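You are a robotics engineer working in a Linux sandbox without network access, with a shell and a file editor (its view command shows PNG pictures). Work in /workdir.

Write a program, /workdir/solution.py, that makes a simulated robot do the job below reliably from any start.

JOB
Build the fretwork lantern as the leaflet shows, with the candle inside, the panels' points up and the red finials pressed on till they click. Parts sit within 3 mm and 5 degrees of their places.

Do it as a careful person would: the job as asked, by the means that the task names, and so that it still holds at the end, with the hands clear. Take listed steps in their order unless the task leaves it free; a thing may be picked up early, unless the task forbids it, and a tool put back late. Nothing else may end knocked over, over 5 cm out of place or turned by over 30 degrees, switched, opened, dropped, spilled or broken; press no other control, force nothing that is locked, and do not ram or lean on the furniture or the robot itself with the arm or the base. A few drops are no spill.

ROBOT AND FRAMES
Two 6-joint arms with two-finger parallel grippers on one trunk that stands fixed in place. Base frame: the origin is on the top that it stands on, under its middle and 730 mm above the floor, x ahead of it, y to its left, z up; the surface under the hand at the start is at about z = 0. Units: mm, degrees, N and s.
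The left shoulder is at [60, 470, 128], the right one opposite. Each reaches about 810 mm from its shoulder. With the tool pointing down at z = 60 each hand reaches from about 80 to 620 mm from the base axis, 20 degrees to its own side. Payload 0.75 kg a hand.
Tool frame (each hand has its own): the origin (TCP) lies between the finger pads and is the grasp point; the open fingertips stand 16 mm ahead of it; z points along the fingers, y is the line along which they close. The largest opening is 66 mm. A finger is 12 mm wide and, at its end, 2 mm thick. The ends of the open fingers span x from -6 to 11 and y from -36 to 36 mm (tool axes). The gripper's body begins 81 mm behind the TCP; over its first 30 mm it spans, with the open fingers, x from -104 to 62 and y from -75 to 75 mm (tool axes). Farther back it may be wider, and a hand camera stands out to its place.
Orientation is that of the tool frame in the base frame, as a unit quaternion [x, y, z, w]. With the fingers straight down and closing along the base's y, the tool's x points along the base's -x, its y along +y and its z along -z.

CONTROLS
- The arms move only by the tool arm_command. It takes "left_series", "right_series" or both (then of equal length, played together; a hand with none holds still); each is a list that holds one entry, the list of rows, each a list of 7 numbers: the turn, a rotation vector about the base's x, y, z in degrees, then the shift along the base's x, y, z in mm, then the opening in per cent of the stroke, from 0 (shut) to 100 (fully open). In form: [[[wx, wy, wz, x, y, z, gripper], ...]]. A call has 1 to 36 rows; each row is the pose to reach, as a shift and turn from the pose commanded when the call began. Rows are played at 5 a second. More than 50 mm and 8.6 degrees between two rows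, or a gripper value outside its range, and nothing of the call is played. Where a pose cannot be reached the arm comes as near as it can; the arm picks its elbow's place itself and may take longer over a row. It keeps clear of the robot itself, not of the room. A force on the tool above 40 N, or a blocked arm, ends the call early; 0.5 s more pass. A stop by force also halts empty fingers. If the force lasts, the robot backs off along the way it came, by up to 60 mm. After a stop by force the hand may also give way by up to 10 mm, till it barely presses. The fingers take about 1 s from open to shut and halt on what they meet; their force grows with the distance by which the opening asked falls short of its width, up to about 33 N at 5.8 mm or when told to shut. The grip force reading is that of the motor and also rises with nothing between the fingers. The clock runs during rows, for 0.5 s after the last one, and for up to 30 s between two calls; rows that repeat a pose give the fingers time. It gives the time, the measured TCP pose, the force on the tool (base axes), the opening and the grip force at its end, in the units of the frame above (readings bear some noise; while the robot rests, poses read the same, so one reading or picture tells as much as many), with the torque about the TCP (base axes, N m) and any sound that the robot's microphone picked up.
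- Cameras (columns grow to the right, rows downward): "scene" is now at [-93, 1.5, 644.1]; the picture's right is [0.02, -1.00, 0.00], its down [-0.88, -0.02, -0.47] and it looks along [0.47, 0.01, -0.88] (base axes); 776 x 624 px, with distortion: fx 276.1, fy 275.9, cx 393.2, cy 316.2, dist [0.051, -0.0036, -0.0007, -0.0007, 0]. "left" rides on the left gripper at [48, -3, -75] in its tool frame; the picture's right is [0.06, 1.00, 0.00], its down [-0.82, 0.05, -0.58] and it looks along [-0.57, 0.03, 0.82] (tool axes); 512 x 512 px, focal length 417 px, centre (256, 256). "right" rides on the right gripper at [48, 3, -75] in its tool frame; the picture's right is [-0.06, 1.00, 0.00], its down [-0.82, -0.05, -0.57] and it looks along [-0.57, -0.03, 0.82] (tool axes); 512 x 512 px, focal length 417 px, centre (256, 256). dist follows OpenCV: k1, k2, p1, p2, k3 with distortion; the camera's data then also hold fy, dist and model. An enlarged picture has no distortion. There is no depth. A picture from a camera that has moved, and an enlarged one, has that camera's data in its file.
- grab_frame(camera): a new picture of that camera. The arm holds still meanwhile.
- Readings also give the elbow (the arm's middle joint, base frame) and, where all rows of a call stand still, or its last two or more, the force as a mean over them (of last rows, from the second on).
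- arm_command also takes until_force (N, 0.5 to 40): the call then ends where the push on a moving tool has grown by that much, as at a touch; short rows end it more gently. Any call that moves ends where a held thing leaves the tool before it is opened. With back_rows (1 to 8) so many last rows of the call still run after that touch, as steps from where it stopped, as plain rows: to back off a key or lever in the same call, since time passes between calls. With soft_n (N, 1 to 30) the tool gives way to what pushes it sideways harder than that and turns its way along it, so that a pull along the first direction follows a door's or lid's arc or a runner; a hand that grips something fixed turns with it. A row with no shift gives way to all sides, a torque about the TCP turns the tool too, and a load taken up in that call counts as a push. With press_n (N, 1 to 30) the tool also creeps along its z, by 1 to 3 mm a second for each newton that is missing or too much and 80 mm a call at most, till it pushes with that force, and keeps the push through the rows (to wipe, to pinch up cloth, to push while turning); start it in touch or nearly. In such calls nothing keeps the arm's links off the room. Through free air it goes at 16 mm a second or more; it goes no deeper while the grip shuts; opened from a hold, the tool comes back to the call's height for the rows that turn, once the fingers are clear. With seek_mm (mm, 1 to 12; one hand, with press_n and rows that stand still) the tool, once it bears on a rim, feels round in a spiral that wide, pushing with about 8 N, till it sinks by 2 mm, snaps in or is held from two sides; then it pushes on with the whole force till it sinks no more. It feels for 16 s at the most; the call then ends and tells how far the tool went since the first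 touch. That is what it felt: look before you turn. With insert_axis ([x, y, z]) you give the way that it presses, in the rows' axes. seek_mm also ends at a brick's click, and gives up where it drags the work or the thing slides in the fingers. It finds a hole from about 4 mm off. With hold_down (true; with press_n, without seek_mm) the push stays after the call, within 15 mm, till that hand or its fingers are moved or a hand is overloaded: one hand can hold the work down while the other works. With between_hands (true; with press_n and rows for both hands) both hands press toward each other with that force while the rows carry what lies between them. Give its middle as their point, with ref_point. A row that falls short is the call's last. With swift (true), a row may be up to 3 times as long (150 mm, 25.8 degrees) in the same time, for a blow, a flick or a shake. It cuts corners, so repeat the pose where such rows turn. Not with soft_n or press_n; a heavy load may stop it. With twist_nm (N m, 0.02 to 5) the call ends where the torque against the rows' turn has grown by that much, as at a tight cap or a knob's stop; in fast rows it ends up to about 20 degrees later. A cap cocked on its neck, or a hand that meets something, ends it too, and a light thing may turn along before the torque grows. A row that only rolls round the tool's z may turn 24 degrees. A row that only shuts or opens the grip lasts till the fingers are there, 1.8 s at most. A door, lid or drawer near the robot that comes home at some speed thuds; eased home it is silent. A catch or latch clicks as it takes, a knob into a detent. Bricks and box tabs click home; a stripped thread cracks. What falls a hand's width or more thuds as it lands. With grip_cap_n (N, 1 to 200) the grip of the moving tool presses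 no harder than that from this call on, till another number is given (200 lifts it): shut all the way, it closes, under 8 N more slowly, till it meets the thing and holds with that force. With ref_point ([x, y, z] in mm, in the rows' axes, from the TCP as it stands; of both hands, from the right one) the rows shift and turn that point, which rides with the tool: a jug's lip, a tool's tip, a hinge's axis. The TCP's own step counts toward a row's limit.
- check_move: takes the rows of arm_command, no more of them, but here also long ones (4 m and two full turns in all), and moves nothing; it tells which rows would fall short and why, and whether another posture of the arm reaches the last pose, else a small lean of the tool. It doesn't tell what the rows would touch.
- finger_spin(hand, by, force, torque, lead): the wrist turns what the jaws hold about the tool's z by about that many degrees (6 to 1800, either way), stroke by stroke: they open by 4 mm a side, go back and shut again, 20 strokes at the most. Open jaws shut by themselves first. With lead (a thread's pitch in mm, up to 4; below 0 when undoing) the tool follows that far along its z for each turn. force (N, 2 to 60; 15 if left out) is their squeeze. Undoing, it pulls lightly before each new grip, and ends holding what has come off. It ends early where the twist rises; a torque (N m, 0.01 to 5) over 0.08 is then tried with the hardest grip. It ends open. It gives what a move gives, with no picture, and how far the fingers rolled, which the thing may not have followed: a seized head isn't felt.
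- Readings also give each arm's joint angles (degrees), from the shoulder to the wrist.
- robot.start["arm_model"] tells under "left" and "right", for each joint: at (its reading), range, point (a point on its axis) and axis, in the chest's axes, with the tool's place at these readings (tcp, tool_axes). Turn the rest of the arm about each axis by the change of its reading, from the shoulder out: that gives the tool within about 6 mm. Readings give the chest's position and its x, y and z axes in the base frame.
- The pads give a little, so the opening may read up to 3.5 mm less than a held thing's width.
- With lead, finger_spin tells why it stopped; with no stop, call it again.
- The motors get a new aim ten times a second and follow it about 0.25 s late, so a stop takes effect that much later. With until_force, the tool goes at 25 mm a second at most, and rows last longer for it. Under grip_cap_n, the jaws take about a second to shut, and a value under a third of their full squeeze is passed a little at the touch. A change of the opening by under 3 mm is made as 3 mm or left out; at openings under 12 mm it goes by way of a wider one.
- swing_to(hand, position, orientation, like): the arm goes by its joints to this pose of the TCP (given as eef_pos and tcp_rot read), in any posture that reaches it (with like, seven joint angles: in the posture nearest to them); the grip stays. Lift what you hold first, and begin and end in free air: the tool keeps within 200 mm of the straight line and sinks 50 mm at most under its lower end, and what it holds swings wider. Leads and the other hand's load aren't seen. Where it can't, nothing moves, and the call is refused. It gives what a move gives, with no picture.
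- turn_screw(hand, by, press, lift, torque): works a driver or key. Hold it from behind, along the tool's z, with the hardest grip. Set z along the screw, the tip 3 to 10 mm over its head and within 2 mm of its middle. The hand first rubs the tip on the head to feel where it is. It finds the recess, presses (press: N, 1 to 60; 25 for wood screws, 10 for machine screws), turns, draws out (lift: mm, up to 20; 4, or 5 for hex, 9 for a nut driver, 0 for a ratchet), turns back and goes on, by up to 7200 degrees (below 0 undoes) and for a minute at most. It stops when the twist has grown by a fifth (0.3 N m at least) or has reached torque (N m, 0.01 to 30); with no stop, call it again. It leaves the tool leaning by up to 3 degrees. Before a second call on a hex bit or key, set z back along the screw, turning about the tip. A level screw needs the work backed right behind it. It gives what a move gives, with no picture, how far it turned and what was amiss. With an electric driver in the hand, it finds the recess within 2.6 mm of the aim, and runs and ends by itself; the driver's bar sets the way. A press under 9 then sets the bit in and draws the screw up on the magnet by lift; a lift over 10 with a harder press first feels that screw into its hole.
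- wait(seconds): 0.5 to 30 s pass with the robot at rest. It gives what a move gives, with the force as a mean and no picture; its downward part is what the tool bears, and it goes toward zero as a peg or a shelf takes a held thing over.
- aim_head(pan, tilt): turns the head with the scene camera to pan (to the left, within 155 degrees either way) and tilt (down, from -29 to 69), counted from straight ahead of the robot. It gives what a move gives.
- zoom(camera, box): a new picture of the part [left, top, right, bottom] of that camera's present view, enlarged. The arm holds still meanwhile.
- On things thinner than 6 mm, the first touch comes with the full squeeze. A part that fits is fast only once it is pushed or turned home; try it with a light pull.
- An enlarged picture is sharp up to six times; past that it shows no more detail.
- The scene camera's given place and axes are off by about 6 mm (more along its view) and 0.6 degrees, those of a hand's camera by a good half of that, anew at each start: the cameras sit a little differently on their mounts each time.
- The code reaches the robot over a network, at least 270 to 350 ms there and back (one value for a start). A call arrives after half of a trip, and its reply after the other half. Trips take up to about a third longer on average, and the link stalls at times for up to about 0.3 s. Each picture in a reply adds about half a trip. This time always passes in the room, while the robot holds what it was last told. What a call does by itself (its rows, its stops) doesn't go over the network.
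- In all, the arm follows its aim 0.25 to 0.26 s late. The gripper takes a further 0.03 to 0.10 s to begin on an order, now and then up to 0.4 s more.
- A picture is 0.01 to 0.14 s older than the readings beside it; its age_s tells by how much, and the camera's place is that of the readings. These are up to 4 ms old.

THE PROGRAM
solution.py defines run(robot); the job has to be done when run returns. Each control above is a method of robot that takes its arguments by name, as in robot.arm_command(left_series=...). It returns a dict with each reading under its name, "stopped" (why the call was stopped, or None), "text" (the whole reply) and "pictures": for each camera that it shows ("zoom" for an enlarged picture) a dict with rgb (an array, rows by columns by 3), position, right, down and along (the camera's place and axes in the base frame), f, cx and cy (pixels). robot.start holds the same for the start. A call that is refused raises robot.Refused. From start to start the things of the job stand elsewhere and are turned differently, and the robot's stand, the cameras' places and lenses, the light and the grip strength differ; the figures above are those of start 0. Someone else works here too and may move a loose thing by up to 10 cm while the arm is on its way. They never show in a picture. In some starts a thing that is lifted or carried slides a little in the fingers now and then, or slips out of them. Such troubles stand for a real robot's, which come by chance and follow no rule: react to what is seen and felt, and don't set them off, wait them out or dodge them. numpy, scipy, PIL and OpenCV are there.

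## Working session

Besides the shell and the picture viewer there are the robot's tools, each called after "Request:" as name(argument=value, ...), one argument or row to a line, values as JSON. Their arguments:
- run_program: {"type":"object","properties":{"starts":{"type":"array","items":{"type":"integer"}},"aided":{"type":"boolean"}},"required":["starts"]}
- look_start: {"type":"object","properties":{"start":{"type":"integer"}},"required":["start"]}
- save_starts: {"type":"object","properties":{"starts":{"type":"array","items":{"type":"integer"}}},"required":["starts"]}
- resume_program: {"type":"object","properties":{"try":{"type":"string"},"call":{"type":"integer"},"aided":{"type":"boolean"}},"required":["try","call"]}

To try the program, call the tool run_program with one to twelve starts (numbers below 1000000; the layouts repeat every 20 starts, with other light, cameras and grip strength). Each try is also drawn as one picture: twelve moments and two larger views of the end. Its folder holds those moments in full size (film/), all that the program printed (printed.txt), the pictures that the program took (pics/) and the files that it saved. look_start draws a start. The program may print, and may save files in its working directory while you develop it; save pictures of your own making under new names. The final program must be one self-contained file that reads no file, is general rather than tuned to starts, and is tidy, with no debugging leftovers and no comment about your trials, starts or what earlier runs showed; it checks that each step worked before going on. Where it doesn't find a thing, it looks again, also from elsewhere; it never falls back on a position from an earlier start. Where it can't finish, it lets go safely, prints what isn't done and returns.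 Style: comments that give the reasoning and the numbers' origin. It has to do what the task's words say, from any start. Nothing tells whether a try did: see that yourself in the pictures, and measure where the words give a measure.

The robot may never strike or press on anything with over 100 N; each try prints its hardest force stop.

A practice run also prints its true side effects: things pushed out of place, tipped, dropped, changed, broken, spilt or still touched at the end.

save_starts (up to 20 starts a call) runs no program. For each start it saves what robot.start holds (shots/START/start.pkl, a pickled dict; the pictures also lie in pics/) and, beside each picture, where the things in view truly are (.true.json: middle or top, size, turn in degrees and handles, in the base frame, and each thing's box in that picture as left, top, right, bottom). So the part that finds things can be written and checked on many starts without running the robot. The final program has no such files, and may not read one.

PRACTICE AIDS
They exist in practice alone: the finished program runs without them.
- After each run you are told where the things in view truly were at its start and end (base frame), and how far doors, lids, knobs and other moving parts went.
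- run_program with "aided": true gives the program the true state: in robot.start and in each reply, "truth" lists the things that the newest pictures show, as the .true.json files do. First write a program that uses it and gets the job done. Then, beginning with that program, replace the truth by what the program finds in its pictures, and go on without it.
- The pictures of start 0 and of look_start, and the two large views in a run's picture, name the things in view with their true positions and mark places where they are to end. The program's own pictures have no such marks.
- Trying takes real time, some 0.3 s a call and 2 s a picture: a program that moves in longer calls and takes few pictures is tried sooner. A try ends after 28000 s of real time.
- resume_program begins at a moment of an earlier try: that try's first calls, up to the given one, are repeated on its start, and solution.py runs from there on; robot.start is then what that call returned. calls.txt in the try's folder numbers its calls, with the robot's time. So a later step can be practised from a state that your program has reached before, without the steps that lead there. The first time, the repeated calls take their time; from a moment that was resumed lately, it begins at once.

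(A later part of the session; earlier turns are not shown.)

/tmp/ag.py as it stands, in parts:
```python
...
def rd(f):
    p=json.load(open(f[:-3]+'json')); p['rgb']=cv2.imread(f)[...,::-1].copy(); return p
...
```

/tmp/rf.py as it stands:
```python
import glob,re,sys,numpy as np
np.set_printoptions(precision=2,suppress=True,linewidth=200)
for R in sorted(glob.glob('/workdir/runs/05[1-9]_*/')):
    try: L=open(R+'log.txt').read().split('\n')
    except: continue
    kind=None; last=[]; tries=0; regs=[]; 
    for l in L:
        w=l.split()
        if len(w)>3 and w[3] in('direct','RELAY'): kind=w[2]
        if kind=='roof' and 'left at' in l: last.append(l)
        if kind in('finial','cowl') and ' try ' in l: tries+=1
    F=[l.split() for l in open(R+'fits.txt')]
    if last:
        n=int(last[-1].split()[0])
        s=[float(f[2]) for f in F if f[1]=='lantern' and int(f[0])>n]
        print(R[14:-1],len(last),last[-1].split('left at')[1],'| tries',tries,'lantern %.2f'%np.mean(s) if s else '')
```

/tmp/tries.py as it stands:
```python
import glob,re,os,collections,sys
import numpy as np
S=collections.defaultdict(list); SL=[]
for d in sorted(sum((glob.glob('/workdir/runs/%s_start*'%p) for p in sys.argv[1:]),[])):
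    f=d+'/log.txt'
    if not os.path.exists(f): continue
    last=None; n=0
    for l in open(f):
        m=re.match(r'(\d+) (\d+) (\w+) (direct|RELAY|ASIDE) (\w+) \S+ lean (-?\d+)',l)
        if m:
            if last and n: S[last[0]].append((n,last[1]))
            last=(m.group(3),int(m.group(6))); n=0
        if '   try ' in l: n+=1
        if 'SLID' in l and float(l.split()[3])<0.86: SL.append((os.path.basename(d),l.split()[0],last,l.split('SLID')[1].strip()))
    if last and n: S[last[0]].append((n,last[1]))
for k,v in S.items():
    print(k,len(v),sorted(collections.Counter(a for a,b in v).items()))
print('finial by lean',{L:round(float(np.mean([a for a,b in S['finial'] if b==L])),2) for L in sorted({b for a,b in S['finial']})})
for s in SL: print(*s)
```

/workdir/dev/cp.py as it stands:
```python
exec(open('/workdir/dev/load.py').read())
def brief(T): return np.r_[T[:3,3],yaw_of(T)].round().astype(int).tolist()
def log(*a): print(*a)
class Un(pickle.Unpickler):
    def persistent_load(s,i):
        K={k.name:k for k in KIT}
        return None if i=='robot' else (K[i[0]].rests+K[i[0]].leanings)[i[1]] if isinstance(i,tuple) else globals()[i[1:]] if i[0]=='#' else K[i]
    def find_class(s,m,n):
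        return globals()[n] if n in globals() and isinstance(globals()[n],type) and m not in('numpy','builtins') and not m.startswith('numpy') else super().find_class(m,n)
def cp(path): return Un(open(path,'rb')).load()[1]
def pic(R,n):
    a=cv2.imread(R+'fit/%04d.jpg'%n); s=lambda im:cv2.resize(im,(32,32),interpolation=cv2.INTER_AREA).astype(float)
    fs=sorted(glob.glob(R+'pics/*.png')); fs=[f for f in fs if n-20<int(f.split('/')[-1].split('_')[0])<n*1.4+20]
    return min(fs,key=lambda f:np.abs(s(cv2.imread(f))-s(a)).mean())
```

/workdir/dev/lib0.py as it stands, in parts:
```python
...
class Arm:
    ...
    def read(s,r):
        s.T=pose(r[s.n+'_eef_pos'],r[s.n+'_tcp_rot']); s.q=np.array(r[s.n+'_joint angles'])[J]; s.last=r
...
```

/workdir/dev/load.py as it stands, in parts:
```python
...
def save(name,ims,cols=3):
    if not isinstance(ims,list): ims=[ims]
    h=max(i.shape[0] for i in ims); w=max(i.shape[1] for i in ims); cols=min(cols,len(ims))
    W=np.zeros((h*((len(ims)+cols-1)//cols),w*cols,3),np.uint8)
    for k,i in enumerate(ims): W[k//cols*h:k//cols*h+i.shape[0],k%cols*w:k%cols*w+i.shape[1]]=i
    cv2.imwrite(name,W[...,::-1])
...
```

Request:
run_program(
  starts=[152,153,154,155,156,157,158,159,160,162,171,191],
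)

```text
start 152: the program ran to its end; ended at 1399 s after 628 calls; force stops 0; side effects: none; picture: runs/057_start152/film.png
truly, at the start (base frame, mm): lantern foot middle [272.0, 61.0, 11.0], turned 77.0 degrees; grooved post middle [173.0, 336.0, 75.0], turned 0.0 degrees; fretwork panel middle [303.0, 322.0, 56.0], turned 0.0 degrees; grooved post middle [173.0, 282.0, 75.0], turned 90.0 degrees; fretwork panel middle [303.0, 268.0, 56.0], turned 0.0 degrees; grooved post middle [173.0, 228.0, 75.0], turned -90.0 degrees; fretwork panel middle [303.0, 218.0, 56.0], turned 0.0 degrees; grooved post middle [173.0, 174.0, 75.0], turned 0.0 degrees; fretwork panel middle [303.0, 168.0, 56.0], turned 0.0 degrees; brass candle cup middle [147.0, -103.0, 7.0], turned 26.0 degrees; votive candle middle [96.0, -239.0, 20.0], turned 138.0 degrees; lantern roof middle [342.0, -158.0, 17.0], turned -93.0 degrees; brass cowl middle [337.0, -390.0, 20.0], turned -13.0 degrees; wooden finial middle [198.0, -326.0, 12.0], turned -88.0 degrees; wooden finial middle [430.0, -255.0, 12.0], turned 165.0 degrees; wooden finial middle [173.0, -202.0, 12.0], turned 109.0 degrees
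truly, at the end (base frame, mm): lantern foot middle [273.0, 63.0, 11.0], turned 77.0 degrees; grooved post middle [218.0, 28.0, 77.0], turned 167.0 degrees; fretwork panel middle [228.0, 73.0, 74.0], turned -103.0 degrees; grooved post middle [238.0, 118.0, 77.0], turned 77.0 degrees; fretwork panel middle [263.0, 18.0, 74.0], turned -13.0 degrees; grooved post middle [308.0, 8.0, 77.0], turned -103.0 degrees; fretwork panel middle [319.0, 52.0, 74.0], turned 77.0 degrees; grooved post middle [328.0, 98.0, 77.0], turned -12.0 degrees; lantern roof middle [273.0, 63.0, 132.0], turned -12.0 degrees; brass cowl middle [273.0, 64.0, 150.0], turned 33.0 degrees; wooden finial middle [328.0, 98.0, 149.0], turned -63.0 degrees; wooden finial middle [238.0, 118.0, 149.0], turned -163.0 degrees; wooden finial middle [218.0, 28.0, 149.0], turned 172.0 degrees; wooden finial middle [308.0, 8.0, 149.0], turned 35.0 degrees
Trouble: the roof has swung round in the fingers.
Trouble: the finial isn't where it was.
Trouble: the right arm was stopped: stopped in row 12 (right hand): the held thing left the tool; the commanded pose is now the measured one.
The lantern is built.

start 153: the program ran to its end; ended at 1535 s after 707 calls; force stops 0; side effects: none; picture: runs/057_start153/film.png
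truly, at the start (base frame, mm): lantern foot middle [336.0, 64.0, 11.0], turned -158.0 degrees; grooved post middle [273.0, 336.0, 75.0], turned 0.0 degrees; fretwork panel middle [403.0, 322.0, 56.0], turned 0.0 degrees; grooved post middle [273.0, 282.0, 75.0], turned 90.0 degrees; fretwork panel middle [403.0, 268.0, 56.0], turned 0.0 degrees; grooved post middle [273.0, 228.0, 75.0], turned -90.0 degrees; fretwork panel middle [403.0, 218.0, 56.0], turned 0.0 degrees; grooved post middle [273.0, 174.0, 75.0], turned 0.0 degrees; fretwork panel middle [403.0, 168.0, 56.0], turned 0.0 degrees; brass candle cup middle [489.0, -244.0, 7.0], turned 71.0 degrees; votive candle middle [348.0, -134.0, 20.0], turned 60.0 degrees; lantern roof middle [466.0, -129.0, 16.0], turned -91.0 degrees; brass cowl middle [174.0, -158.0, 20.0], turned -175.0 degrees; wooden finial middle [342.0, -219.0, 12.0], turned -159.0 degrees; wooden finial middle [239.0, -74.0, 12.0], turned -40.0 degrees; wooden finial middle [126.0, -243.0, 12.0], turned -131.0 degrees
truly, at the end (base frame, mm): lantern foot middle [280.0, 72.0, 11.0], turned 169.0 degrees; grooved post middle [317.0, 18.0, 77.0], turned -100.0 degrees; fretwork panel middle [235.0, 80.0, 74.0], turned -100.0 degrees; grooved post middle [226.0, 35.0, 77.0], turned 170.0 degrees; fretwork panel middle [271.0, 27.0, 74.0], turned 169.0 degrees; grooved post middle [333.0, 109.0, 77.0], turned -11.0 degrees; fretwork panel middle [325.0, 64.0, 74.0], turned -100.0 degrees; grooved post middle [243.0, 125.0, 77.0], turned 80.0 degrees; lantern roof middle [280.0, 72.0, 132.0], turned -10.0 degrees; brass cowl middle [281.0, 72.0, 150.0], turned -175.0 degrees; wooden finial middle [317.0, 18.0, 149.0], turned 22.0 degrees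; wooden finial middle [243.0, 125.0, 149.0], turned -69.0 degrees; wooden finial middle [226.0, 35.0, 149.0], turned -145.0 degrees; wooden finial middle [333.0, 109.0, 149.0], turned 111.0 degrees; sliding fretwork lid middle [156.0, 790.0, 22.0], turned -90.0 degrees
Trouble: the left arm was stopped: stopped in row 27 (left hand): the held thing left the tool; the commanded pose is now the measured one.
Trouble: the cup isn't where it was.
Trouble: the panel has swung round in the fingers.
Trouble: the right arm was stopped: stopped in row 5 (right hand): the held thing left the tool; the commanded pose is now the measured one.
The lantern is built.

start 154: the program ran to its end; ended at 1331 s after 583 calls; force stops 0; side effects: none; picture: runs/057_start154/film.png
truly, at the start (base frame, mm): lantern foot middle [318.0, 47.0, 11.0], turned -3.0 degrees; grooved post middle [173.0, 336.0, 75.0], turned 0.0 degrees; fretwork panel middle [303.0, 322.0, 56.0], turned 0.0 degrees; grooved post middle [173.0, 282.0, 75.0], turned 90.0 degrees; fretwork panel middle [303.0, 268.0, 56.0], turned 0.0 degrees; grooved post middle [173.0, 228.0, 75.0], turned -90.0 degrees; fretwork panel middle [303.0, 218.0, 56.0], turned 0.0 degrees; grooved post middle [173.0, 174.0, 75.0], turned 0.0 degrees; fretwork panel middle [303.0, 168.0, 56.0], turned 0.0 degrees; brass candle cup middle [213.0, -175.0, 7.0], turned 151.0 degrees; votive candle middle [8.0, -204.0, 20.0], turned -136.0 degrees; lantern roof middle [333.0, -125.0, 14.0], turned -98.0 degrees; brass cowl middle [295.0, -285.0, 20.0], turned -13.0 degrees; wooden finial middle [197.0, -95.0, 12.0], turned -52.0 degrees; wooden finial middle [159.0, -267.0, 12.0], turned -49.0 degrees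; wooden finial middle [43.0, -286.0, 12.0], turned -20.0 degrees
truly, at the end (base frame, mm): lantern foot middle [252.0, 52.0, 11.0], turned -20.0 degrees; grooved post middle [311.0, 80.0, 77.0], turned -20.0 degrees; fretwork panel middle [295.0, 36.0, 74.0], turned 70.0 degrees; grooved post middle [224.0, 111.0, 77.0], turned 70.0 degrees; fretwork panel middle [267.0, 95.0, 74.0], turned -20.0 degrees; grooved post middle [280.0, -7.0, 77.0], turned -110.0 degrees; fretwork panel middle [208.0, 69.0, 74.0], turned -110.0 degrees; grooved post middle [193.0, 25.0, 77.0], turned 160.0 degrees; fretwork panel middle [237.0, 8.0, 74.0], turned -20.0 degrees; brass candle cup middle [252.0, 52.0, 24.0], turned 131.0 degrees; votive candle middle [253.0, 53.0, 40.0], turned -156.0 degrees; lantern roof middle [252.0, 53.0, 132.0], turned 160.0 degrees; brass cowl middle [252.0, 54.0, 150.0], turned 27.0 degrees; wooden finial middle [311.0, 80.0, 149.0], turned -71.0 degrees; wooden finial middle [280.0, -7.0, 149.0], turned -144.0 degrees; wooden finial middle [224.0, 111.0, 149.0], turned -100.0 degrees
Trouble: the finial isn't where it was.
The lantern is built.

start 155: the program ran to its end; ended at 1410 s after 624 calls; force stops 0; side effects: none; picture: runs/057_start155/film.png
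truly, at the start (base frame, mm): lantern foot middle [58.0, 261.0, 11.0], turned 128.0 degrees; grooved post middle [173.0, 336.0, 75.0], turned 0.0 degrees; fretwork panel middle [303.0, 322.0, 56.0], turned 0.0 degrees; grooved post middle [173.0, 282.0, 75.0], turned 90.0 degrees; fretwork panel middle [303.0, 268.0, 56.0], turned 0.0 degrees; grooved post middle [173.0, 228.0, 75.0], turned -90.0 degrees; fretwork panel middle [303.0, 218.0, 56.0], turned 0.0 degrees; grooved post middle [173.0, 174.0, 75.0], turned 0.0 degrees; fretwork panel middle [303.0, 168.0, 56.0], turned 0.0 degrees; brass candle cup middle [267.0, -46.0, 7.0], turned -84.0 degrees; votive candle middle [199.0, -188.0, 20.0], turned -133.0 degrees; lantern roof middle [343.0, -154.0, 17.0], turned -91.0 degrees; brass cowl middle [195.0, -318.0, 20.0], turned 153.0 degrees; wooden finial middle [254.0, 89.0, 12.0], turned 61.0 degrees; wooden finial middle [-69.0, -99.0, 12.0], turned 172.0 degrees; wooden finial middle [140.0, -104.0, 12.0], turned 70.0 degrees
truly, at the end (base frame, mm): lantern foot middle [256.0, 64.0, 11.0], turned 171.0 degrees; grooved post middle [218.0, 116.0, 77.0], turned 81.0 degrees; grooved post middle [294.0, 11.0, 77.0], turned -99.0 degrees; fretwork panel middle [210.0, 70.0, 74.0], turned -99.0 degrees; grooved post middle [203.0, 26.0, 77.0], turned 171.0 degrees; lantern roof middle [256.0, 64.0, 132.0], turned 171.0 degrees; brass cowl middle [257.0, 64.0, 150.0], turned 114.0 degrees; wooden finial middle [294.0, 11.0, 149.0], turned 80.0 degrees; wooden finial middle [218.0, 116.0, 149.0], turned 122.0 degrees; wooden finial middle [308.0, 102.0, 149.0], turned 17.0 degrees; wooden finial middle [203.0, 26.0, 149.0], turned -56.0 degrees
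The lantern is built.

start 156: the program ran to its end; ended at 1529 s after 675 calls; force stops 0; side effects: none; picture: runs/057_start156/film.png
truly, at the start (base frame, mm): lantern foot middle [425.0, 59.0, 11.0], turned -135.0 degrees; grooved post middle [273.0, 336.0, 75.0], turned 0.0 degrees; fretwork panel middle [403.0, 322.0, 56.0], turned 0.0 degrees; grooved post middle [273.0, 282.0, 75.0], turned 90.0 degrees; fretwork panel middle [403.0, 268.0, 56.0], turned 0.0 degrees; grooved post middle [273.0, 228.0, 75.0], turned -90.0 degrees; fretwork panel middle [403.0, 218.0, 56.0], turned 0.0 degrees; grooved post middle [273.0, 174.0, 75.0], turned 0.0 degrees; fretwork panel middle [403.0, 168.0, 56.0], turned 0.0 degrees; brass candle cup middle [247.0, -177.0, 7.0], turned 96.0 degrees; votive candle middle [234.0, -12.0, 20.0], turned -171.0 degrees; lantern roof middle [396.0, -149.0, 15.0], turned -117.0 degrees; brass cowl middle [108.0, -247.0, 20.0], turned 141.0 degrees; wooden finial middle [190.0, 128.0, 12.0], turned 171.0 degrees; wooden finial middle [219.0, -264.0, 12.0], turned 5.0 degrees; wooden finial middle [285.0, 110.0, 12.0], turned 96.0 degrees
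truly, at the end (base frame, mm): lantern foot middle [243.0, 55.0, 11.0], turned 71.0 degrees; grooved post middle [184.0, 27.0, 77.0], turned 161.0 degrees; fretwork panel middle [286.0, 41.0, 74.0], turned 71.0 degrees; grooved post middle [214.0, 114.0, 77.0], turned 72.0 degrees; grooved post middle [271.0, -3.0, 77.0], turned -109.0 degrees; fretwork panel middle [200.0, 71.0, 74.0], turned 71.0 degrees; fretwork panel middle [228.0, 11.0, 74.0], turned -19.0 degrees; votive candle middle [242.0, 56.0, 40.0], turned 171.0 degrees; lantern roof middle [243.0, 55.0, 132.0], turned 161.0 degrees; brass cowl middle [244.0, 56.0, 150.0], turned 93.0 degrees; wooden finial middle [214.0, 114.0, 149.0], turned -136.0 degrees; wooden finial middle [184.0, 27.0, 149.0], turned -102.0 degrees; wooden finial middle [301.0, 84.0, 149.0], turned 16.0 degrees; wooden finial middle [271.0, -3.0, 149.0], turned 158.0 degrees; sliding fretwork lid middle [156.0, 790.0, 22.0], turned -90.0 degrees
Trouble: the left arm was stopped: stopped in row 20 (left hand): the held thing left the tool; the commanded pose is now the measured one.
The lantern is built.

start 157: the program ran to its end; ended at 1437 s after 649 calls; force stops 0; side effects: none; picture: runs/057_start157/film.png
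truly, at the start (base frame, mm): lantern foot middle [228.0, 48.0, 11.0], turned -88.0 degrees; grooved post middle [173.0, 336.0, 75.0], turned 0.0 degrees; fretwork panel middle [303.0, 322.0, 56.0], turned 0.0 degrees; grooved post middle [173.0, 282.0, 75.0], turned 90.0 degrees; fretwork panel middle [303.0, 268.0, 56.0], turned 0.0 degrees; grooved post middle [173.0, 228.0, 75.0], turned -90.0 degrees; fretwork panel middle [303.0, 218.0, 56.0], turned 0.0 degrees; grooved post middle [173.0, 174.0, 75.0], turned 0.0 degrees; fretwork panel middle [303.0, 168.0, 56.0], turned 0.0 degrees; brass candle cup middle [376.0, 14.0, 7.0], turned 176.0 degrees; votive candle middle [377.0, 99.0, 20.0], turned -10.0 degrees; lantern roof middle [345.0, -183.0, 17.0], turned -84.0 degrees; brass cowl middle [305.0, -318.0, 20.0], turned -30.0 degrees; wooden finial middle [-29.0, -212.0, 12.0], turned -125.0 degrees; wooden finial middle [100.0, -144.0, 12.0], turned 0.0 degrees; wooden finial middle [112.0, 4.0, 12.0], turned -107.0 degrees
truly, at the end (base frame, mm): lantern foot middle [256.0, 45.0, 11.0], turned -111.0 degrees; grooved post middle [196.0, 18.0, 77.0], turned 159.0 degrees; fretwork panel middle [298.0, 28.0, 74.0], turned 69.0 degrees; grooved post middle [229.0, 104.0, 77.0], turned 69.0 degrees; fretwork panel middle [272.0, 87.0, 74.0], turned -21.0 degrees; grooved post middle [282.0, -15.0, 77.0], turned -111.0 degrees; fretwork panel middle [213.0, 62.0, 74.0], turned -111.0 degrees; grooved post middle [315.0, 71.0, 77.0], turned -21.0 degrees; fretwork panel middle [239.0, 1.0, 74.0], turned 159.0 degrees; brass candle cup middle [256.0, 44.0, 24.0], turned 172.0 degrees; votive candle middle [256.0, 43.0, 40.0], turned -15.0 degrees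; lantern roof middle [256.0, 45.0, 132.0], turned -111.0 degrees; brass cowl middle [257.0, 46.0, 150.0], turned 9.0 degrees; wooden finial middle [196.0, 18.0, 149.0], turned 155.0 degrees; wooden finial middle [229.0, 104.0, 149.0], turned -65.0 degrees; wooden finial middle [315.0, 71.0, 149.0], turned -7.0 degrees
The lantern is built.

start 158: the program ran to its end; ended at 1380 s after 629 calls; force stops 0; side effects: none; picture: runs/057_start158/film.png
truly, at the start (base frame, mm): lantern foot middle [220.0, 38.0, 11.0], turned -117.0 degrees; grooved post middle [173.0, 336.0, 75.0], turned 0.0 degrees; fretwork panel middle [303.0, 322.0, 56.0], turned 0.0 degrees; grooved post middle [173.0, 282.0, 75.0], turned 90.0 degrees; fretwork panel middle [303.0, 268.0, 56.0], turned 0.0 degrees; grooved post middle [173.0, 228.0, 75.0], turned -90.0 degrees; fretwork panel middle [303.0, 218.0, 56.0], turned 0.0 degrees; grooved post middle [173.0, 174.0, 75.0], turned 0.0 degrees; fretwork panel middle [303.0, 168.0, 56.0], turned 0.0 degrees; brass candle cup middle [362.0, -46.0, 7.0], turned 12.0 degrees; votive candle middle [178.0, -112.0, 20.0], turned 91.0 degrees; lantern roof middle [348.0, -155.0, 17.0], turned -90.0 degrees; brass cowl middle [402.0, -356.0, 20.0], turned 122.0 degrees; wooden finial middle [81.0, -108.0, 12.0], turned 146.0 degrees; wooden finial middle [177.0, -390.0, 12.0], turned -29.0 degrees; wooden finial middle [252.0, -261.0, 12.0], turned -121.0 degrees
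truly, at the end (base frame, mm): lantern foot middle [251.0, 39.0, 11.0], turned -110.0 degrees; grooved post middle [310.0, 67.0, 77.0], turned -20.0 degrees; fretwork panel middle [295.0, 24.0, 74.0], turned 70.0 degrees; grooved post middle [224.0, 99.0, 77.0], turned 70.0 degrees; fretwork panel middle [267.0, 82.0, 74.0], turned -20.0 degrees; grooved post middle [279.0, -20.0, 77.0], turned -110.0 degrees; fretwork panel middle [208.0, 56.0, 74.0], turned -110.0 degrees; grooved post middle [192.0, 12.0, 77.0], turned 160.0 degrees; fretwork panel middle [236.0, -4.0, 74.0], turned 160.0 degrees; brass candle cup middle [251.0, 40.0, 24.0], turned 21.0 degrees; votive candle middle [252.0, 40.0, 40.0], turned 71.0 degrees; lantern roof middle [251.0, 40.0, 132.0], turned -20.0 degrees; brass cowl middle [251.0, 41.0, 150.0], turned -169.0 degrees; wooden finial middle [224.0, 99.0, 149.0], turned 111.0 degrees; wooden finial middle [192.0, 12.0, 149.0], turned -60.0 degrees; wooden finial middle [279.0, -20.0, 149.0], turned -122.0 degrees
The lantern is built.

start 159: the program ran to its end; ended at 1714 s after 799 calls; force stops 0; side effects: none; picture: runs/057_start159/film.png
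truly, at the start (base frame, mm): lantern foot middle [52.0, 224.0, 11.0], turned -52.0 degrees; grooved post middle [223.0, 286.0, 75.0], turned 0.0 degrees; fretwork panel middle [353.0, 272.0, 56.0], turned 0.0 degrees; grooved post middle [223.0, 232.0, 75.0], turned 90.0 degrees; fretwork panel middle [353.0, 218.0, 56.0], turned 0.0 degrees; grooved post middle [223.0, 178.0, 75.0], turned -90.0 degrees; fretwork panel middle [353.0, 168.0, 56.0], turned 0.0 degrees; grooved post middle [223.0, 124.0, 75.0], turned 0.0 degrees; fretwork panel middle [353.0, 118.0, 56.0], turned 0.0 degrees; brass candle cup middle [146.0, -179.0, 7.0], turned -38.0 degrees; votive candle middle [368.0, 27.0, 20.0], turned 7.0 degrees; lantern roof middle [405.0, -176.0, 16.0], turned -89.0 degrees; brass cowl middle [255.0, -340.0, 20.0], turned 111.0 degrees; wooden finial middle [233.0, -101.0, 12.0], turned 58.0 degrees; wooden finial middle [381.0, -77.0, 12.0], turned 130.0 degrees; wooden finial middle [288.0, 43.0, 12.0], turned 124.0 degrees
truly, at the end (base frame, mm): lantern foot middle [292.0, 20.0, 11.0], turned -29.0 degrees; grooved post middle [310.0, -42.0, 77.0], turned -119.0 degrees; fretwork panel middle [332.0, -2.0, 74.0], turned 61.0 degrees; grooved post middle [230.0, 3.0, 77.0], turned 150.0 degrees; fretwork panel middle [314.0, 60.0, 74.0], turned -29.0 degrees; grooved post middle [355.0, 38.0, 77.0], turned -29.0 degrees; fretwork panel middle [252.0, 43.0, 74.0], turned -119.0 degrees; grooved post middle [274.0, 83.0, 77.0], turned 61.0 degrees; fretwork panel middle [270.0, -20.0, 74.0], turned 151.0 degrees; brass candle cup middle [292.0, 21.0, 24.0], turned -53.0 degrees; votive candle middle [293.0, 22.0, 40.0], turned 7.0 degrees; lantern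 roof middle [292.0, 20.0, 132.0], turned 61.0 degrees; brass cowl middle [292.0, 20.0, 150.0], turned 156.0 degrees; wooden finial middle [355.0, 38.0, 149.0], turned 30.0 degrees; wooden finial middle [310.0, -42.0, 149.0], turned 132.0 degrees; wooden finial middle [274.0, 83.0, 149.0], turned 169.0 degrees
The lantern is built.

start 160: the program ran to its end; ended at 1324 s after 600 calls; force stops 0; side effects: none; picture: runs/057_start160/film.png
truly, at the start (base frame, mm): lantern foot middle [220.0, 24.0, 11.0], turned 168.0 degrees; grooved post middle [173.0, 336.0, 75.0], turned 0.0 degrees; fretwork panel middle [303.0, 322.0, 56.0], turned 0.0 degrees; grooved post middle [173.0, 282.0, 75.0], turned 90.0 degrees; fretwork panel middle [303.0, 268.0, 56.0], turned 0.0 degrees; grooved post middle [173.0, 228.0, 75.0], turned -90.0 degrees; fretwork panel middle [303.0, 218.0, 56.0], turned 0.0 degrees; grooved post middle [173.0, 174.0, 75.0], turned 0.0 degrees; fretwork panel middle [303.0, 168.0, 56.0], turned 0.0 degrees; brass candle cup middle [429.0, -285.0, 7.0], turned 40.0 degrees; votive candle middle [160.0, -102.0, 20.0], turned -34.0 degrees; lantern roof middle [348.0, -155.0, 17.0], turned -90.0 degrees; brass cowl middle [39.0, -316.0, 20.0], turned -137.0 degrees; wooden finial middle [341.0, -352.0, 12.0], turned -132.0 degrees; wooden finial middle [384.0, 98.0, 12.0], turned -40.0 degrees; wooden finial middle [362.0, 46.0, 12.0], turned -123.0 degrees
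truly, at the end (base frame, mm): lantern foot middle [238.0, 53.0, 11.0], turned 149.0 degrees; grooved post middle [301.0, 69.0, 77.0], turned -31.0 degrees; fretwork panel middle [278.0, 29.0, 74.0], turned 59.0 degrees; grooved post middle [222.0, 117.0, 77.0], turned 59.0 degrees; grooved post middle [254.0, -10.0, 77.0], turned -121.0 degrees; fretwork panel middle [198.0, 77.0, 74.0], turned 59.0 degrees; grooved post middle [175.0, 37.0, 77.0], turned 149.0 degrees; fretwork panel middle [214.0, 13.0, 74.0], turned -31.0 degrees; lantern roof middle [238.0, 53.0, 132.0], turned -30.0 degrees; brass cowl middle [238.0, 53.0, 150.0], turned 148.0 degrees; wooden finial middle [175.0, 37.0, 149.0], turned -105.0 degrees; wooden finial middle [301.0, 69.0, 149.0], turned -156.0 degrees; wooden finial middle [254.0, -10.0, 149.0], turned -141.0 degrees; wooden finial middle [222.0, 117.0, 149.0], turned 175.0 degrees
The lantern is built.

start 162: the program ran to its end; ended at 1383 s after 604 calls; force stops 0; side effects: none; picture: runs/057_start162/film.png
truly, at the start (base frame, mm): lantern foot middle [163.0, 17.0, 11.0], turned 131.0 degrees; grooved post middle [173.0, 336.0, 75.0], turned 0.0 degrees; fretwork panel middle [303.0, 322.0, 56.0], turned 0.0 degrees; grooved post middle [173.0, 282.0, 75.0], turned 90.0 degrees; fretwork panel middle [303.0, 268.0, 56.0], turned 0.0 degrees; grooved post middle [173.0, 228.0, 75.0], turned -90.0 degrees; fretwork panel middle [303.0, 218.0, 56.0], turned 0.0 degrees; grooved post middle [173.0, 174.0, 75.0], turned 0.0 degrees; fretwork panel middle [303.0, 168.0, 56.0], turned 0.0 degrees; brass candle cup middle [142.0, -193.0, 7.0], turned 7.0 degrees; votive candle middle [295.0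, -44.0, 20.0], turned 117.0 degrees; lantern roof middle [348.0, -155.0, 17.0], turned -90.0 degrees; brass cowl middle [345.0, -299.0, 20.0], turned 136.0 degrees; wooden finial middle [20.0, -196.0, 12.0], turned -27.0 degrees; wooden finial middle [249.0, -227.0, 12.0], turned 117.0 degrees; wooden finial middle [288.0, 101.0, 12.0], turned 123.0 degrees
truly, at the end (base frame, mm): lantern foot middle [270.0, 60.0, 11.0], turned 80.0 degrees; grooved post middle [232.0, 113.0, 77.0], turned 80.0 degrees; fretwork panel middle [278.0, 105.0, 74.0], turned -10.0 degrees; grooved post middle [307.0, 6.0, 77.0], turned -100.0 degrees; fretwork panel middle [225.0, 68.0, 74.0], turned -100.0 degrees; grooved post middle [216.0, 22.0, 77.0], turned 170.0 degrees; votive candle middle [271.0, 60.0, 40.0], turned 137.0 degrees; lantern roof middle [270.0, 60.0, 132.0], turned 170.0 degrees; brass cowl middle [270.0, 60.0, 150.0], turned 171.0 degrees; wooden finial middle [216.0, 22.0, 149.0], turned -36.0 degrees; wooden finial middle [232.0, 113.0, 149.0], turned 106.0 degrees; wooden finial middle [307.0, 6.0, 149.0], turned -163.0 degrees; wooden finial middle [323.0, 97.0, 149.0], turned -51.0 degrees
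The lantern is built.

start 171: the program ran to its end; ended at 1418 s after 584 calls; force stops 0; side effects: none; picture: runs/057_start171/film.png
truly, at the start (base frame, mm): lantern foot middle [419.0, -57.0, 11.0], turned -92.0 degrees; grooved post middle [273.0, 236.0, 75.0], turned 0.0 degrees; fretwork panel middle [403.0, 222.0, 56.0], turned 0.0 degrees; grooved post middle [273.0, 182.0, 75.0], turned 90.0 degrees; fretwork panel middle [403.0, 168.0, 56.0], turned 0.0 degrees; grooved post middle [273.0, 128.0, 75.0], turned -90.0 degrees; fretwork panel middle [403.0, 118.0, 56.0], turned 0.0 degrees; grooved post middle [273.0, 74.0, 75.0], turned 0.0 degrees; fretwork panel middle [403.0, 68.0, 56.0], turned 0.0 degrees; brass candle cup middle [247.0, -23.0, 7.0], turned 142.0 degrees; votive candle middle [228.0, -223.0, 20.0], turned -68.0 degrees; lantern roof middle [448.0, -255.0, 17.0], turned -90.0 degrees; brass cowl middle [40.0, -187.0, 20.0], turned 37.0 degrees; wooden finial middle [396.0, -350.0, 12.0], turned 55.0 degrees; wooden finial middle [248.0, -130.0, 12.0], turned -13.0 degrees; wooden finial middle [325.0, -399.0, 12.0], turned -145.0 degrees
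truly, at the end (base frame, mm): lantern foot middle [157.0, 186.0, 11.0], turned -100.0 degrees; grooved post middle [211.0, 223.0, 77.0], turned -10.0 degrees; fretwork panel middle [112.0, 194.0, 74.0], turned 80.0 degrees; grooved post middle [104.0, 149.0, 77.0], turned 170.0 degrees; fretwork panel middle [149.0, 141.0, 74.0], turned -10.0 degrees; grooved post middle [194.0, 132.0, 77.0], turned -100.0 degrees; grooved post middle [120.0, 239.0, 77.0], turned 80.0 degrees; votive candle middle [159.0, 185.0, 40.0], turned -62.0 degrees; lantern roof middle [158.0, 186.0, 132.0], turned -100.0 degrees; brass cowl middle [158.0, 187.0, 150.0], turned -3.0 degrees; wooden finial middle [211.0, 223.0, 149.0], turned 169.0 degrees; wooden finial middle [120.0, 239.0, 149.0], turned -8.0 degrees; wooden finial middle [194.0, 132.0, 149.0], turned -157.0 degrees; wooden finial middle [103.0, 149.0, 149.0], turned -112.0 degrees; sliding fretwork lid middle [156.0, 690.0, 22.0], turned -90.0 degrees
Trouble: the cup isn't where it was.
The lantern is built.

start 191: the program ran to its end; ended at 1370 s after 607 calls; force stops 0; side effects: none; picture: runs/057_start191/film.png
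truly, at the start (base frame, mm): lantern foot middle [419.0, -57.0, 11.0], turned -92.0 degrees; grooved post middle [273.0, 236.0, 75.0], turned 0.0 degrees; fretwork panel middle [403.0, 222.0, 56.0], turned 0.0 degrees; grooved post middle [273.0, 182.0, 75.0], turned 90.0 degrees; fretwork panel middle [403.0, 168.0, 56.0], turned 0.0 degrees; grooved post middle [273.0, 128.0, 75.0], turned -90.0 degrees; fretwork panel middle [403.0, 118.0, 56.0], turned 0.0 degrees; grooved post middle [273.0, 74.0, 75.0], turned 0.0 degrees; fretwork panel middle [403.0, 68.0, 56.0], turned 0.0 degrees; brass candle cup middle [247.0, -23.0, 7.0], turned 142.0 degrees; votive candle middle [228.0, -223.0, 20.0], turned -68.0 degrees; lantern roof middle [448.0, -255.0, 17.0], turned -90.0 degrees; brass cowl middle [40.0, -187.0, 20.0], turned 37.0 degrees; wooden finial middle [397.0, -350.0, 12.0], turned 55.0 degrees; wooden finial middle [248.0, -130.0, 12.0], turned -13.0 degrees; wooden finial middle [325.0, -399.0, 12.0], turned -145.0 degrees
truly, at the end (base frame, mm): lantern foot middle [152.0, 189.0, 11.0], turned -101.0 degrees; grooved post middle [206.0, 225.0, 77.0], turned -11.0 degrees; fretwork panel middle [106.0, 198.0, 74.0], turned 79.0 degrees; grooved post middle [98.0, 152.0, 77.0], turned 169.0 degrees; fretwork panel middle [143.0, 143.0, 74.0], turned -11.0 degrees; grooved post middle [188.0, 135.0, 77.0], turned -101.0 degrees; grooved post middle [115.0, 243.0, 77.0], turned 79.0 degrees; votive candle middle [153.0, 187.0, 40.0], turned -68.0 degrees; lantern roof middle [152.0, 189.0, 132.0], turned -101.0 degrees; brass cowl middle [153.0, 188.0, 150.0], turned -3.0 degrees; wooden finial middle [206.0, 225.0, 149.0], turned 149.0 degrees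; wooden finial middle [115.0, 243.0, 149.0], turned -6.0 degrees; wooden finial middle [188.0, 135.0, 149.0], turned -170.0 degrees; wooden finial middle [98.0, 152.0, 149.0], turned -120.0 degrees; sliding fretwork lid middle [156.0, 690.0, 22.0], turned -90.0 degrees
Trouble: the lantern isn't where it was.
The lantern is built.
```

```bash
cd /workdir && python3 /tmp/tries.py 057; python3 /tmp/rf.py | grep 057; for s in 152 191; do echo == $s; grep -B7 -A4 "TROUBLE the [lr][ao][no]" runs/057_start$s/log.txt | grep -v settle | cut -c1-200; done; echo == 153;  grep -B9 -A4 "TROUBLE the pan" runs/057_start153/log.txt | grep -v settle | cut -c1-200
```

```text
cup 12 [(1, 11), (2, 1)]
candle 12 [(1, 12)]
post 49 [(1, 23), (2, 14), (3, 6), (4, 2), (5, 3), (6, 1)]
panel 48 [(1, 40), (2, 6), (4, 2)]
roof 12 [(1, 10), (3, 2)]
finial 48 [(1, 38), (2, 6), (3, 2), (4, 2)]
cowl 12 [(1, 11), (2, 1)]
finial by lean {0: 1.46, 10: 1.25, 20: 1.1, 30: 1.33, 38: 1.0, 45: 3.0}
057_start159 750 ('finial', 10) 0.8 [ 1.04  0.16  0.19  0.45 -5.45 -0.06]
057_start152 2  0.99 139 [-0.52 -0.15 -1.27  0.05  0.14 -0.02] 1 | tries 5 lantern 0.86
057_start153 1  0.95 224 [ 0.63 -0.27 -0.11  0.21  0.41  0.02] 2 | tries 7 lantern 0.85
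057_start154 1  0.86 216 [-0.88 -0.03  0.11 -0.63 -0.29  0.02] 2 | tries 6 lantern 0.86
057_start155 2  0.89 164 [-0.29 -0.18 -0.97 -0.37 -0.21 -0.14] 1 | tries 6 lantern 0.87
057_start156 1  0.92 207 [-0.32 -0.48  0.04 -0.49 -0.14 -0.15] 2 | tries 5 lantern 0.87
057_start157 1  0.95 214 [-0.88 -0.22 -0.65 -0.45 -0.27  0.07] 2 | tries 9 lantern 0.81
057_start158 1  0.98 225 [-0.67  0.28  0.12 -0.36 -0.26  0.02] 2 | tries 7 lantern 0.84
057_start159 1  0.87 151 [-0.94  1.77 -0.9   0.31  0.12  0.25] 2 | tries 9 lantern 0.83
057_start160 1  0.93 227 [-0.41 -0.62 -0.11 -0.45 -0.51  0.01] 2 | tries 5 lantern 0.79
057_start162 1  0.9 235 [ 0.49 -0.56  0.33 -0.38 -0.14 -0.41] 2 | tries 8 lantern 0.87
057_start171 1  0.94 239 [-0.05 -0.34 -0.3   0.38  0.35 -0.03] 2 | tries 5 lantern 0.88
057_start191 1  0.95 245 [-0.34  0.07 -0.56  0.32  0.49 -0.15] 2 | tries 5 lantern 0.89
== 152
411 938       reconciled [ 1.76 -0.45 -0.31] 0.96 0.84
411 938    SLID 0.9 [ 0.15 -0.03  0.   -0.81 -4.31 -0.37]
411 938       guides [-0.54  0.62 -0.52  0.53 -0.57  0.57  0.03  0.83]
411 938    try 2 miss [-0.15 -0.25 -4.3 ] -0.2 turn [-0.43 -4.51 -0.54] F [0.3, -0.5, 1.4] reg [-1.76  0.45  0.31]
414 943       guides [-0.54  0.62 -0.63  0.64 -0.46  0.48 -0.22  0.75]
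414 943    aim 2 miss [-2.27 -1.82  8.91] turn [-0.91 -4.86 -0.61] reg [ 0. -0. -0.]
414 943 TROUBLE the roof has swung round in the fingers
424 950    lantern 0.93 392 [-0.29 -0.03  0.07  0.02  0.15  0.02]
427 957       guides [-0.54  0.62 -0.64  0.64 -0.47  0.5  -0.2   0.78]
427 957    aim 0 miss [ 1.18 -0.01  1.51] turn [-0.24  0.5  -0.06] reg [-0. -0.  0.]
== 191
105 293    hold [-1.21 -0.17 -1.29  0.12  0.22  0.01] 44.3
108 300    aim 0 miss [ 1.04  2.09 11.2 ] turn [-0.02  0.07  0.39] reg [ 0.33 -0.08  0.09]
114 310    try 1 miss [ 0.75 -0.4  -3.55] -3.6 turn [-0.12  0.19 -0.05] F [0.4, -0.4, 3.1] reg [0.53 0.02 0.25]
115 313    lower 0 3.0 [ 0.23 -2.5   0.64 -0.38 -0.16 -0.12] [-2.0, 2.1, 8.8]
119 318 TROUBLE the lantern isn't where it was
129 327    lantern 0.91 381 [-6.43  3.22 -0.12  0.02  0.12 -0.72]
131 327    left at 1.0 145 [-0.37 -0.66  0.41  0.32  0.28 -0.  ] 2
131 327 checkpoint install1
131 327 candle direct left 5.5 lean 45 [233.6, -222.8, -0.3, -0.2, -0.1, 75.0] [153.5, 191.8, 20.2, 0.0, 0.0, 78.9]
== 153
401 885       reg 0.79/287 [ 0.06  0.12 -0.12] 0.79/603 [ 0.32 -0.01  0.56] 0.85/852 [0.13 0.01 0.33]
401 885    SLID 0.89 [ 0.15  0.99 -1.04 27.98 -4.37  0.2 ]
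401 885       guides [0.25 0.07 0.15 0.04]
401 885    try 1 miss [ 5.53 37.88  0.73] 19.8 turn [27.63 -4.7   0.4 ] F [-0.7, -1.2, 4.9] reg [ 0.12  0.13 -0.15]
405 895       reg 0.96/240 [0.   0.2  0.08] 0.92/773 [ 0.2  -0.11  0.49] 0.94/893 [-0.01 -0.03  0.38]
405 895       guides [0.15 0.05 0.18 0.1 ]
405 895    aim 1 miss [ 7.29 38.3  19.84] turn [27.94 -4.78  0.26] reg [0.11 0.34 0.01]
405 895 TROUBLE the panel has swung round in the fingers
416 911    lantern 0.86 1167 [ 0.1  -0.06  0.22 -0.01 -0.13  0.01]
417 919    lookout -1.01 [ 148.58 -275.72  122.85] 21
421 926       reg 0.98/170 [ 0.28  0.12 -0.13] 0.92/680 [-0.24 -0.18  0.71] 0.94/906 [ 0.01 -0.03  0.33]
421 926       guides [0.12 0.02 0.18 0.1 ]
```

```bash
cd /workdir && cat > /tmp/pp.py <<'EOF'
exec(open('/tmp/ag.py').read())
ims=[]
for r in ['057_start152','057_start153','057_start159','057_start171']:
    R='/workdir/runs/%s/'%r
    L=open(R+'log.txt').read().split('\n')
    # the lookout's picture of each panel at its first aim
    ns=[]; kind=None
    for l in L:
        w=l.split()
        if len(w)>3 and w[3] in('direct','RELAY'): kind=w[2]; first=True
        if kind=='panel' and ' aim 0 ' in l and first: ns.append(int(w[0])); first=False
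    for n in ns[:4]:
        p=rd(pic(R,n)); ims.append(cv2.resize(p['rgb'],(388,312)))
save('/tmp/m.png',ims,4)
EOF
python3 /tmp/pp.py
```

```text
(no output)
```

View /tmp/m.png

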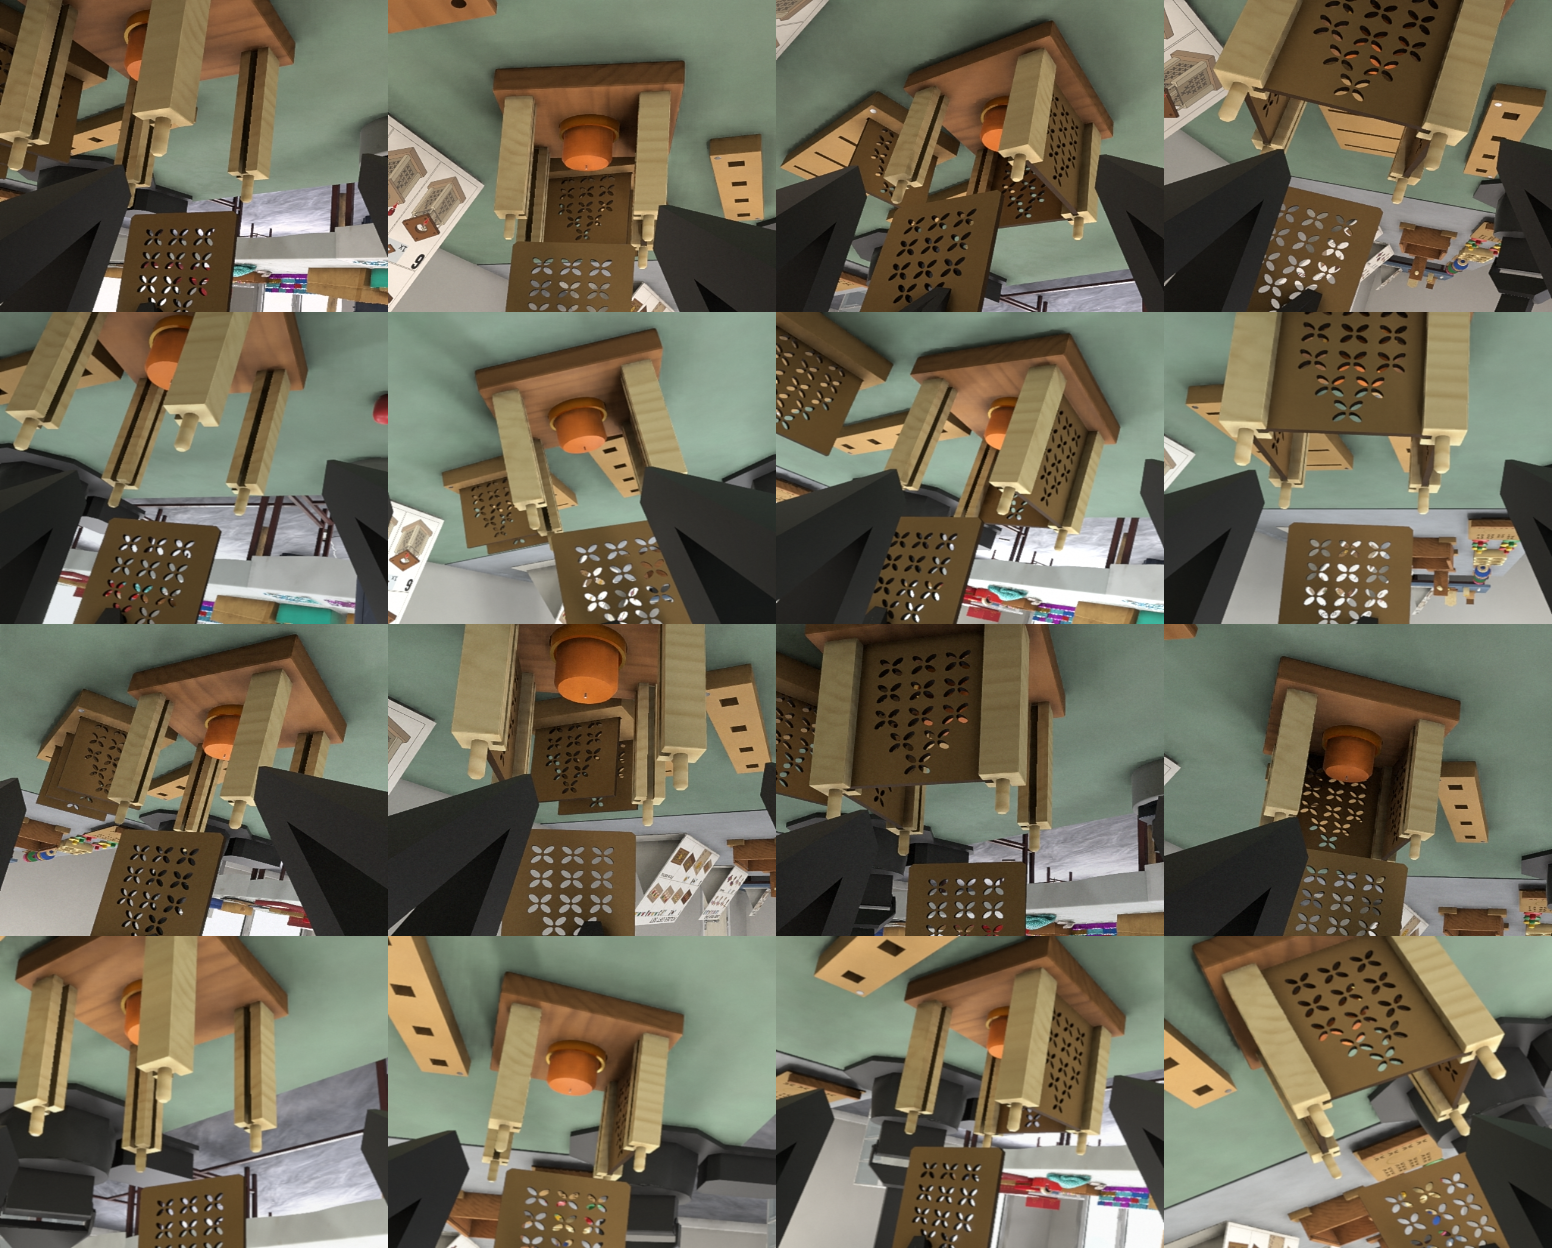

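```bash
cd /workdir && cat > /tmp/drops.py <<'EOF'
import glob,collections,re
C=collections.Counter(); n=0; S=collections.defaultdict(list)
for R in sorted(glob.glob('/workdir/runs/0[45]*_*/')):
    try: L=open(R+'log.txt').read().split('\n')
    except: continue
    if not any('install16' in l or 'install15' in l for l in L): 
        print('incomplete',R[14:-1],[l[:90] for l in L if 'TROUBLE' in l][:1])
    n+=1; kind=None
    for l in L:
        w=l.split()
        if len(w)>3 and w[3] in('direct','RELAY','ASIDE'): kind=w[2]
        if 'TROUBLE' in l: C[re.sub('left|right|row \d+','',l.split('TROUBLE')[1][:75]),kind]+=1
        if 'SLID' in l:
            d=[float(x) for x in l.split('[')[1].split(']')[0].split()]
            if d[2]<-4: S[kind].append(round(-d[2]))
print(n)
for k,v in sorted(C.items()): print(v,k)
for k,v in S.items(): print(k,sorted(v))
EOF
python3 /tmp/drops.py
```

```text
incomplete 042_start63 ['518 1202 TROUBLE the right arm was stopped: out of reach']
incomplete 042_start65 ['80 202 TROUBLE the left arm has no free way there']
incomplete 042_start67 ["474 1077 TROUBLE the finial isn't where it was"]
incomplete 045_start90 ["509 1044 TROUBLE the panel won't go into its place"]
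incomplete 047_start90 []
incomplete 048_start90 ["263 588 TROUBLE the post doesn't sit in its place"]
incomplete 049_start90 ["543 1161 TROUBLE the lantern isn't where it was"]
incomplete 050_start101 ["134 328 TROUBLE the post can't be put in its place as it is held"]
incomplete 052_start100 []
incomplete 055_start122 ['66 194 TROUBLE something lies where the finial was to go']
81
2 (' INJECTED', 'panel')
2 (' INJECTED', 'roof')
8 (' neither arm can bring the finial to its place', 'finial')
8 (' neither arm can bring the panel to its place', 'post')
8 (' something lies where the finial was to go', 'finial')
2 (' the  arm has no free way there', 'foot')
6 (' the  arm has no free way there', 'post')
9 (' the  arm was stopped: out of reach', 'finial')
1 (' the  arm was stopped: stopped in  ( hand): the held thing ', 'cowl')
1 (' the  arm was stopped: stopped in  ( hand): the held thing ', 'cup')
2 (' the  arm was stopped: stopped in  ( hand): the held thing ', 'finial')
2 (' the  arm was stopped: stopped in  ( hand): the held thing ', 'roof')
2 (' the  arm was stopped: stopped in  ( hand): the held thing l', 'cowl')
2 (' the  arm was stopped: stopped in  ( hand): the held thing l', 'finial')
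2 (' the  arm was stopped: stopped in  ( hand): the held thing l', 'foot')
4 (' the  arm was stopped: stopped in  ( hand): the held thing l', 'roof')
4 (' the  arm was stopped: stopped in  ( hand): the held thing le', 'foot')
1 (' the  arm was stopped: stopped in  ( hand): the held thing lef', 'finial')
1 (' the  arm was stopped: stopped in  ( hand): the held thing lef', 'foot')
1 (" the candle isn't where it was", 'candle')
1 (" the cowl isn't where it was", 'cowl')
1 (' the cup has swung round in the fingers', 'cup')
2 (" the cup isn't where it was", 'cup')
2 (" the cup won't go into its place", 'cup')
1 (" the fingers didn't close on the finial", 'finial')
3 (' the finial has swung round in the fingers', 'finial')
11 (" the finial isn't where it was", 'finial')
2 (" the finial won't go into its place", 'finial')
7 (' the lantern is not to be seen', 'roof')
1 (" the lantern isn't where it was", 'candle')
3 (" the lantern isn't where it was", 'cup')
4 (" the lantern isn't where it was", 'finial')
2 (" the lantern isn't where it was", 'panel')
6 (" the lantern isn't where it was", 'roof')
1 (" the panel can't be put in its place as it is held", 'panel')
1 (' the panel has caught on something', 'panel')
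6 (' the panel has swung round in the fingers', 'panel')
3 (" the panel won't go into its place", 'panel')
2 (" the post can't be put in its place as it is held", 'post')
2 (" the post doesn't sit in its place", 'post')
1 (' the post has caught on something', 'post')
1 (' the roof has swung round in the fingers', 'roof')
candle [5, 6, 10]
cowl [5, 7, 7, 10, 12]
panel [4, 5, 5, 5, 6, 6, 11, 17]
roof [8]
post [5, 5, 7, 8, 10]
finial [4, 4]/tmp/drops.py:12: SyntaxWarning: invalid escape sequence '\d'
  if 'TROUBLE' in l: C[re.sub('left|right|row \d+','',l.split('TROUBLE')[1][:75]),kind]+=1
```

```bash
cd /workdir && rm -rf dev/src_ctx13 && cp -r src dev/src_ctx13 && df -h /workdir | tail -1 && du -sh runs
```

```text
/dev/vda        252G   47G   35G  58% /
45G	runs
```

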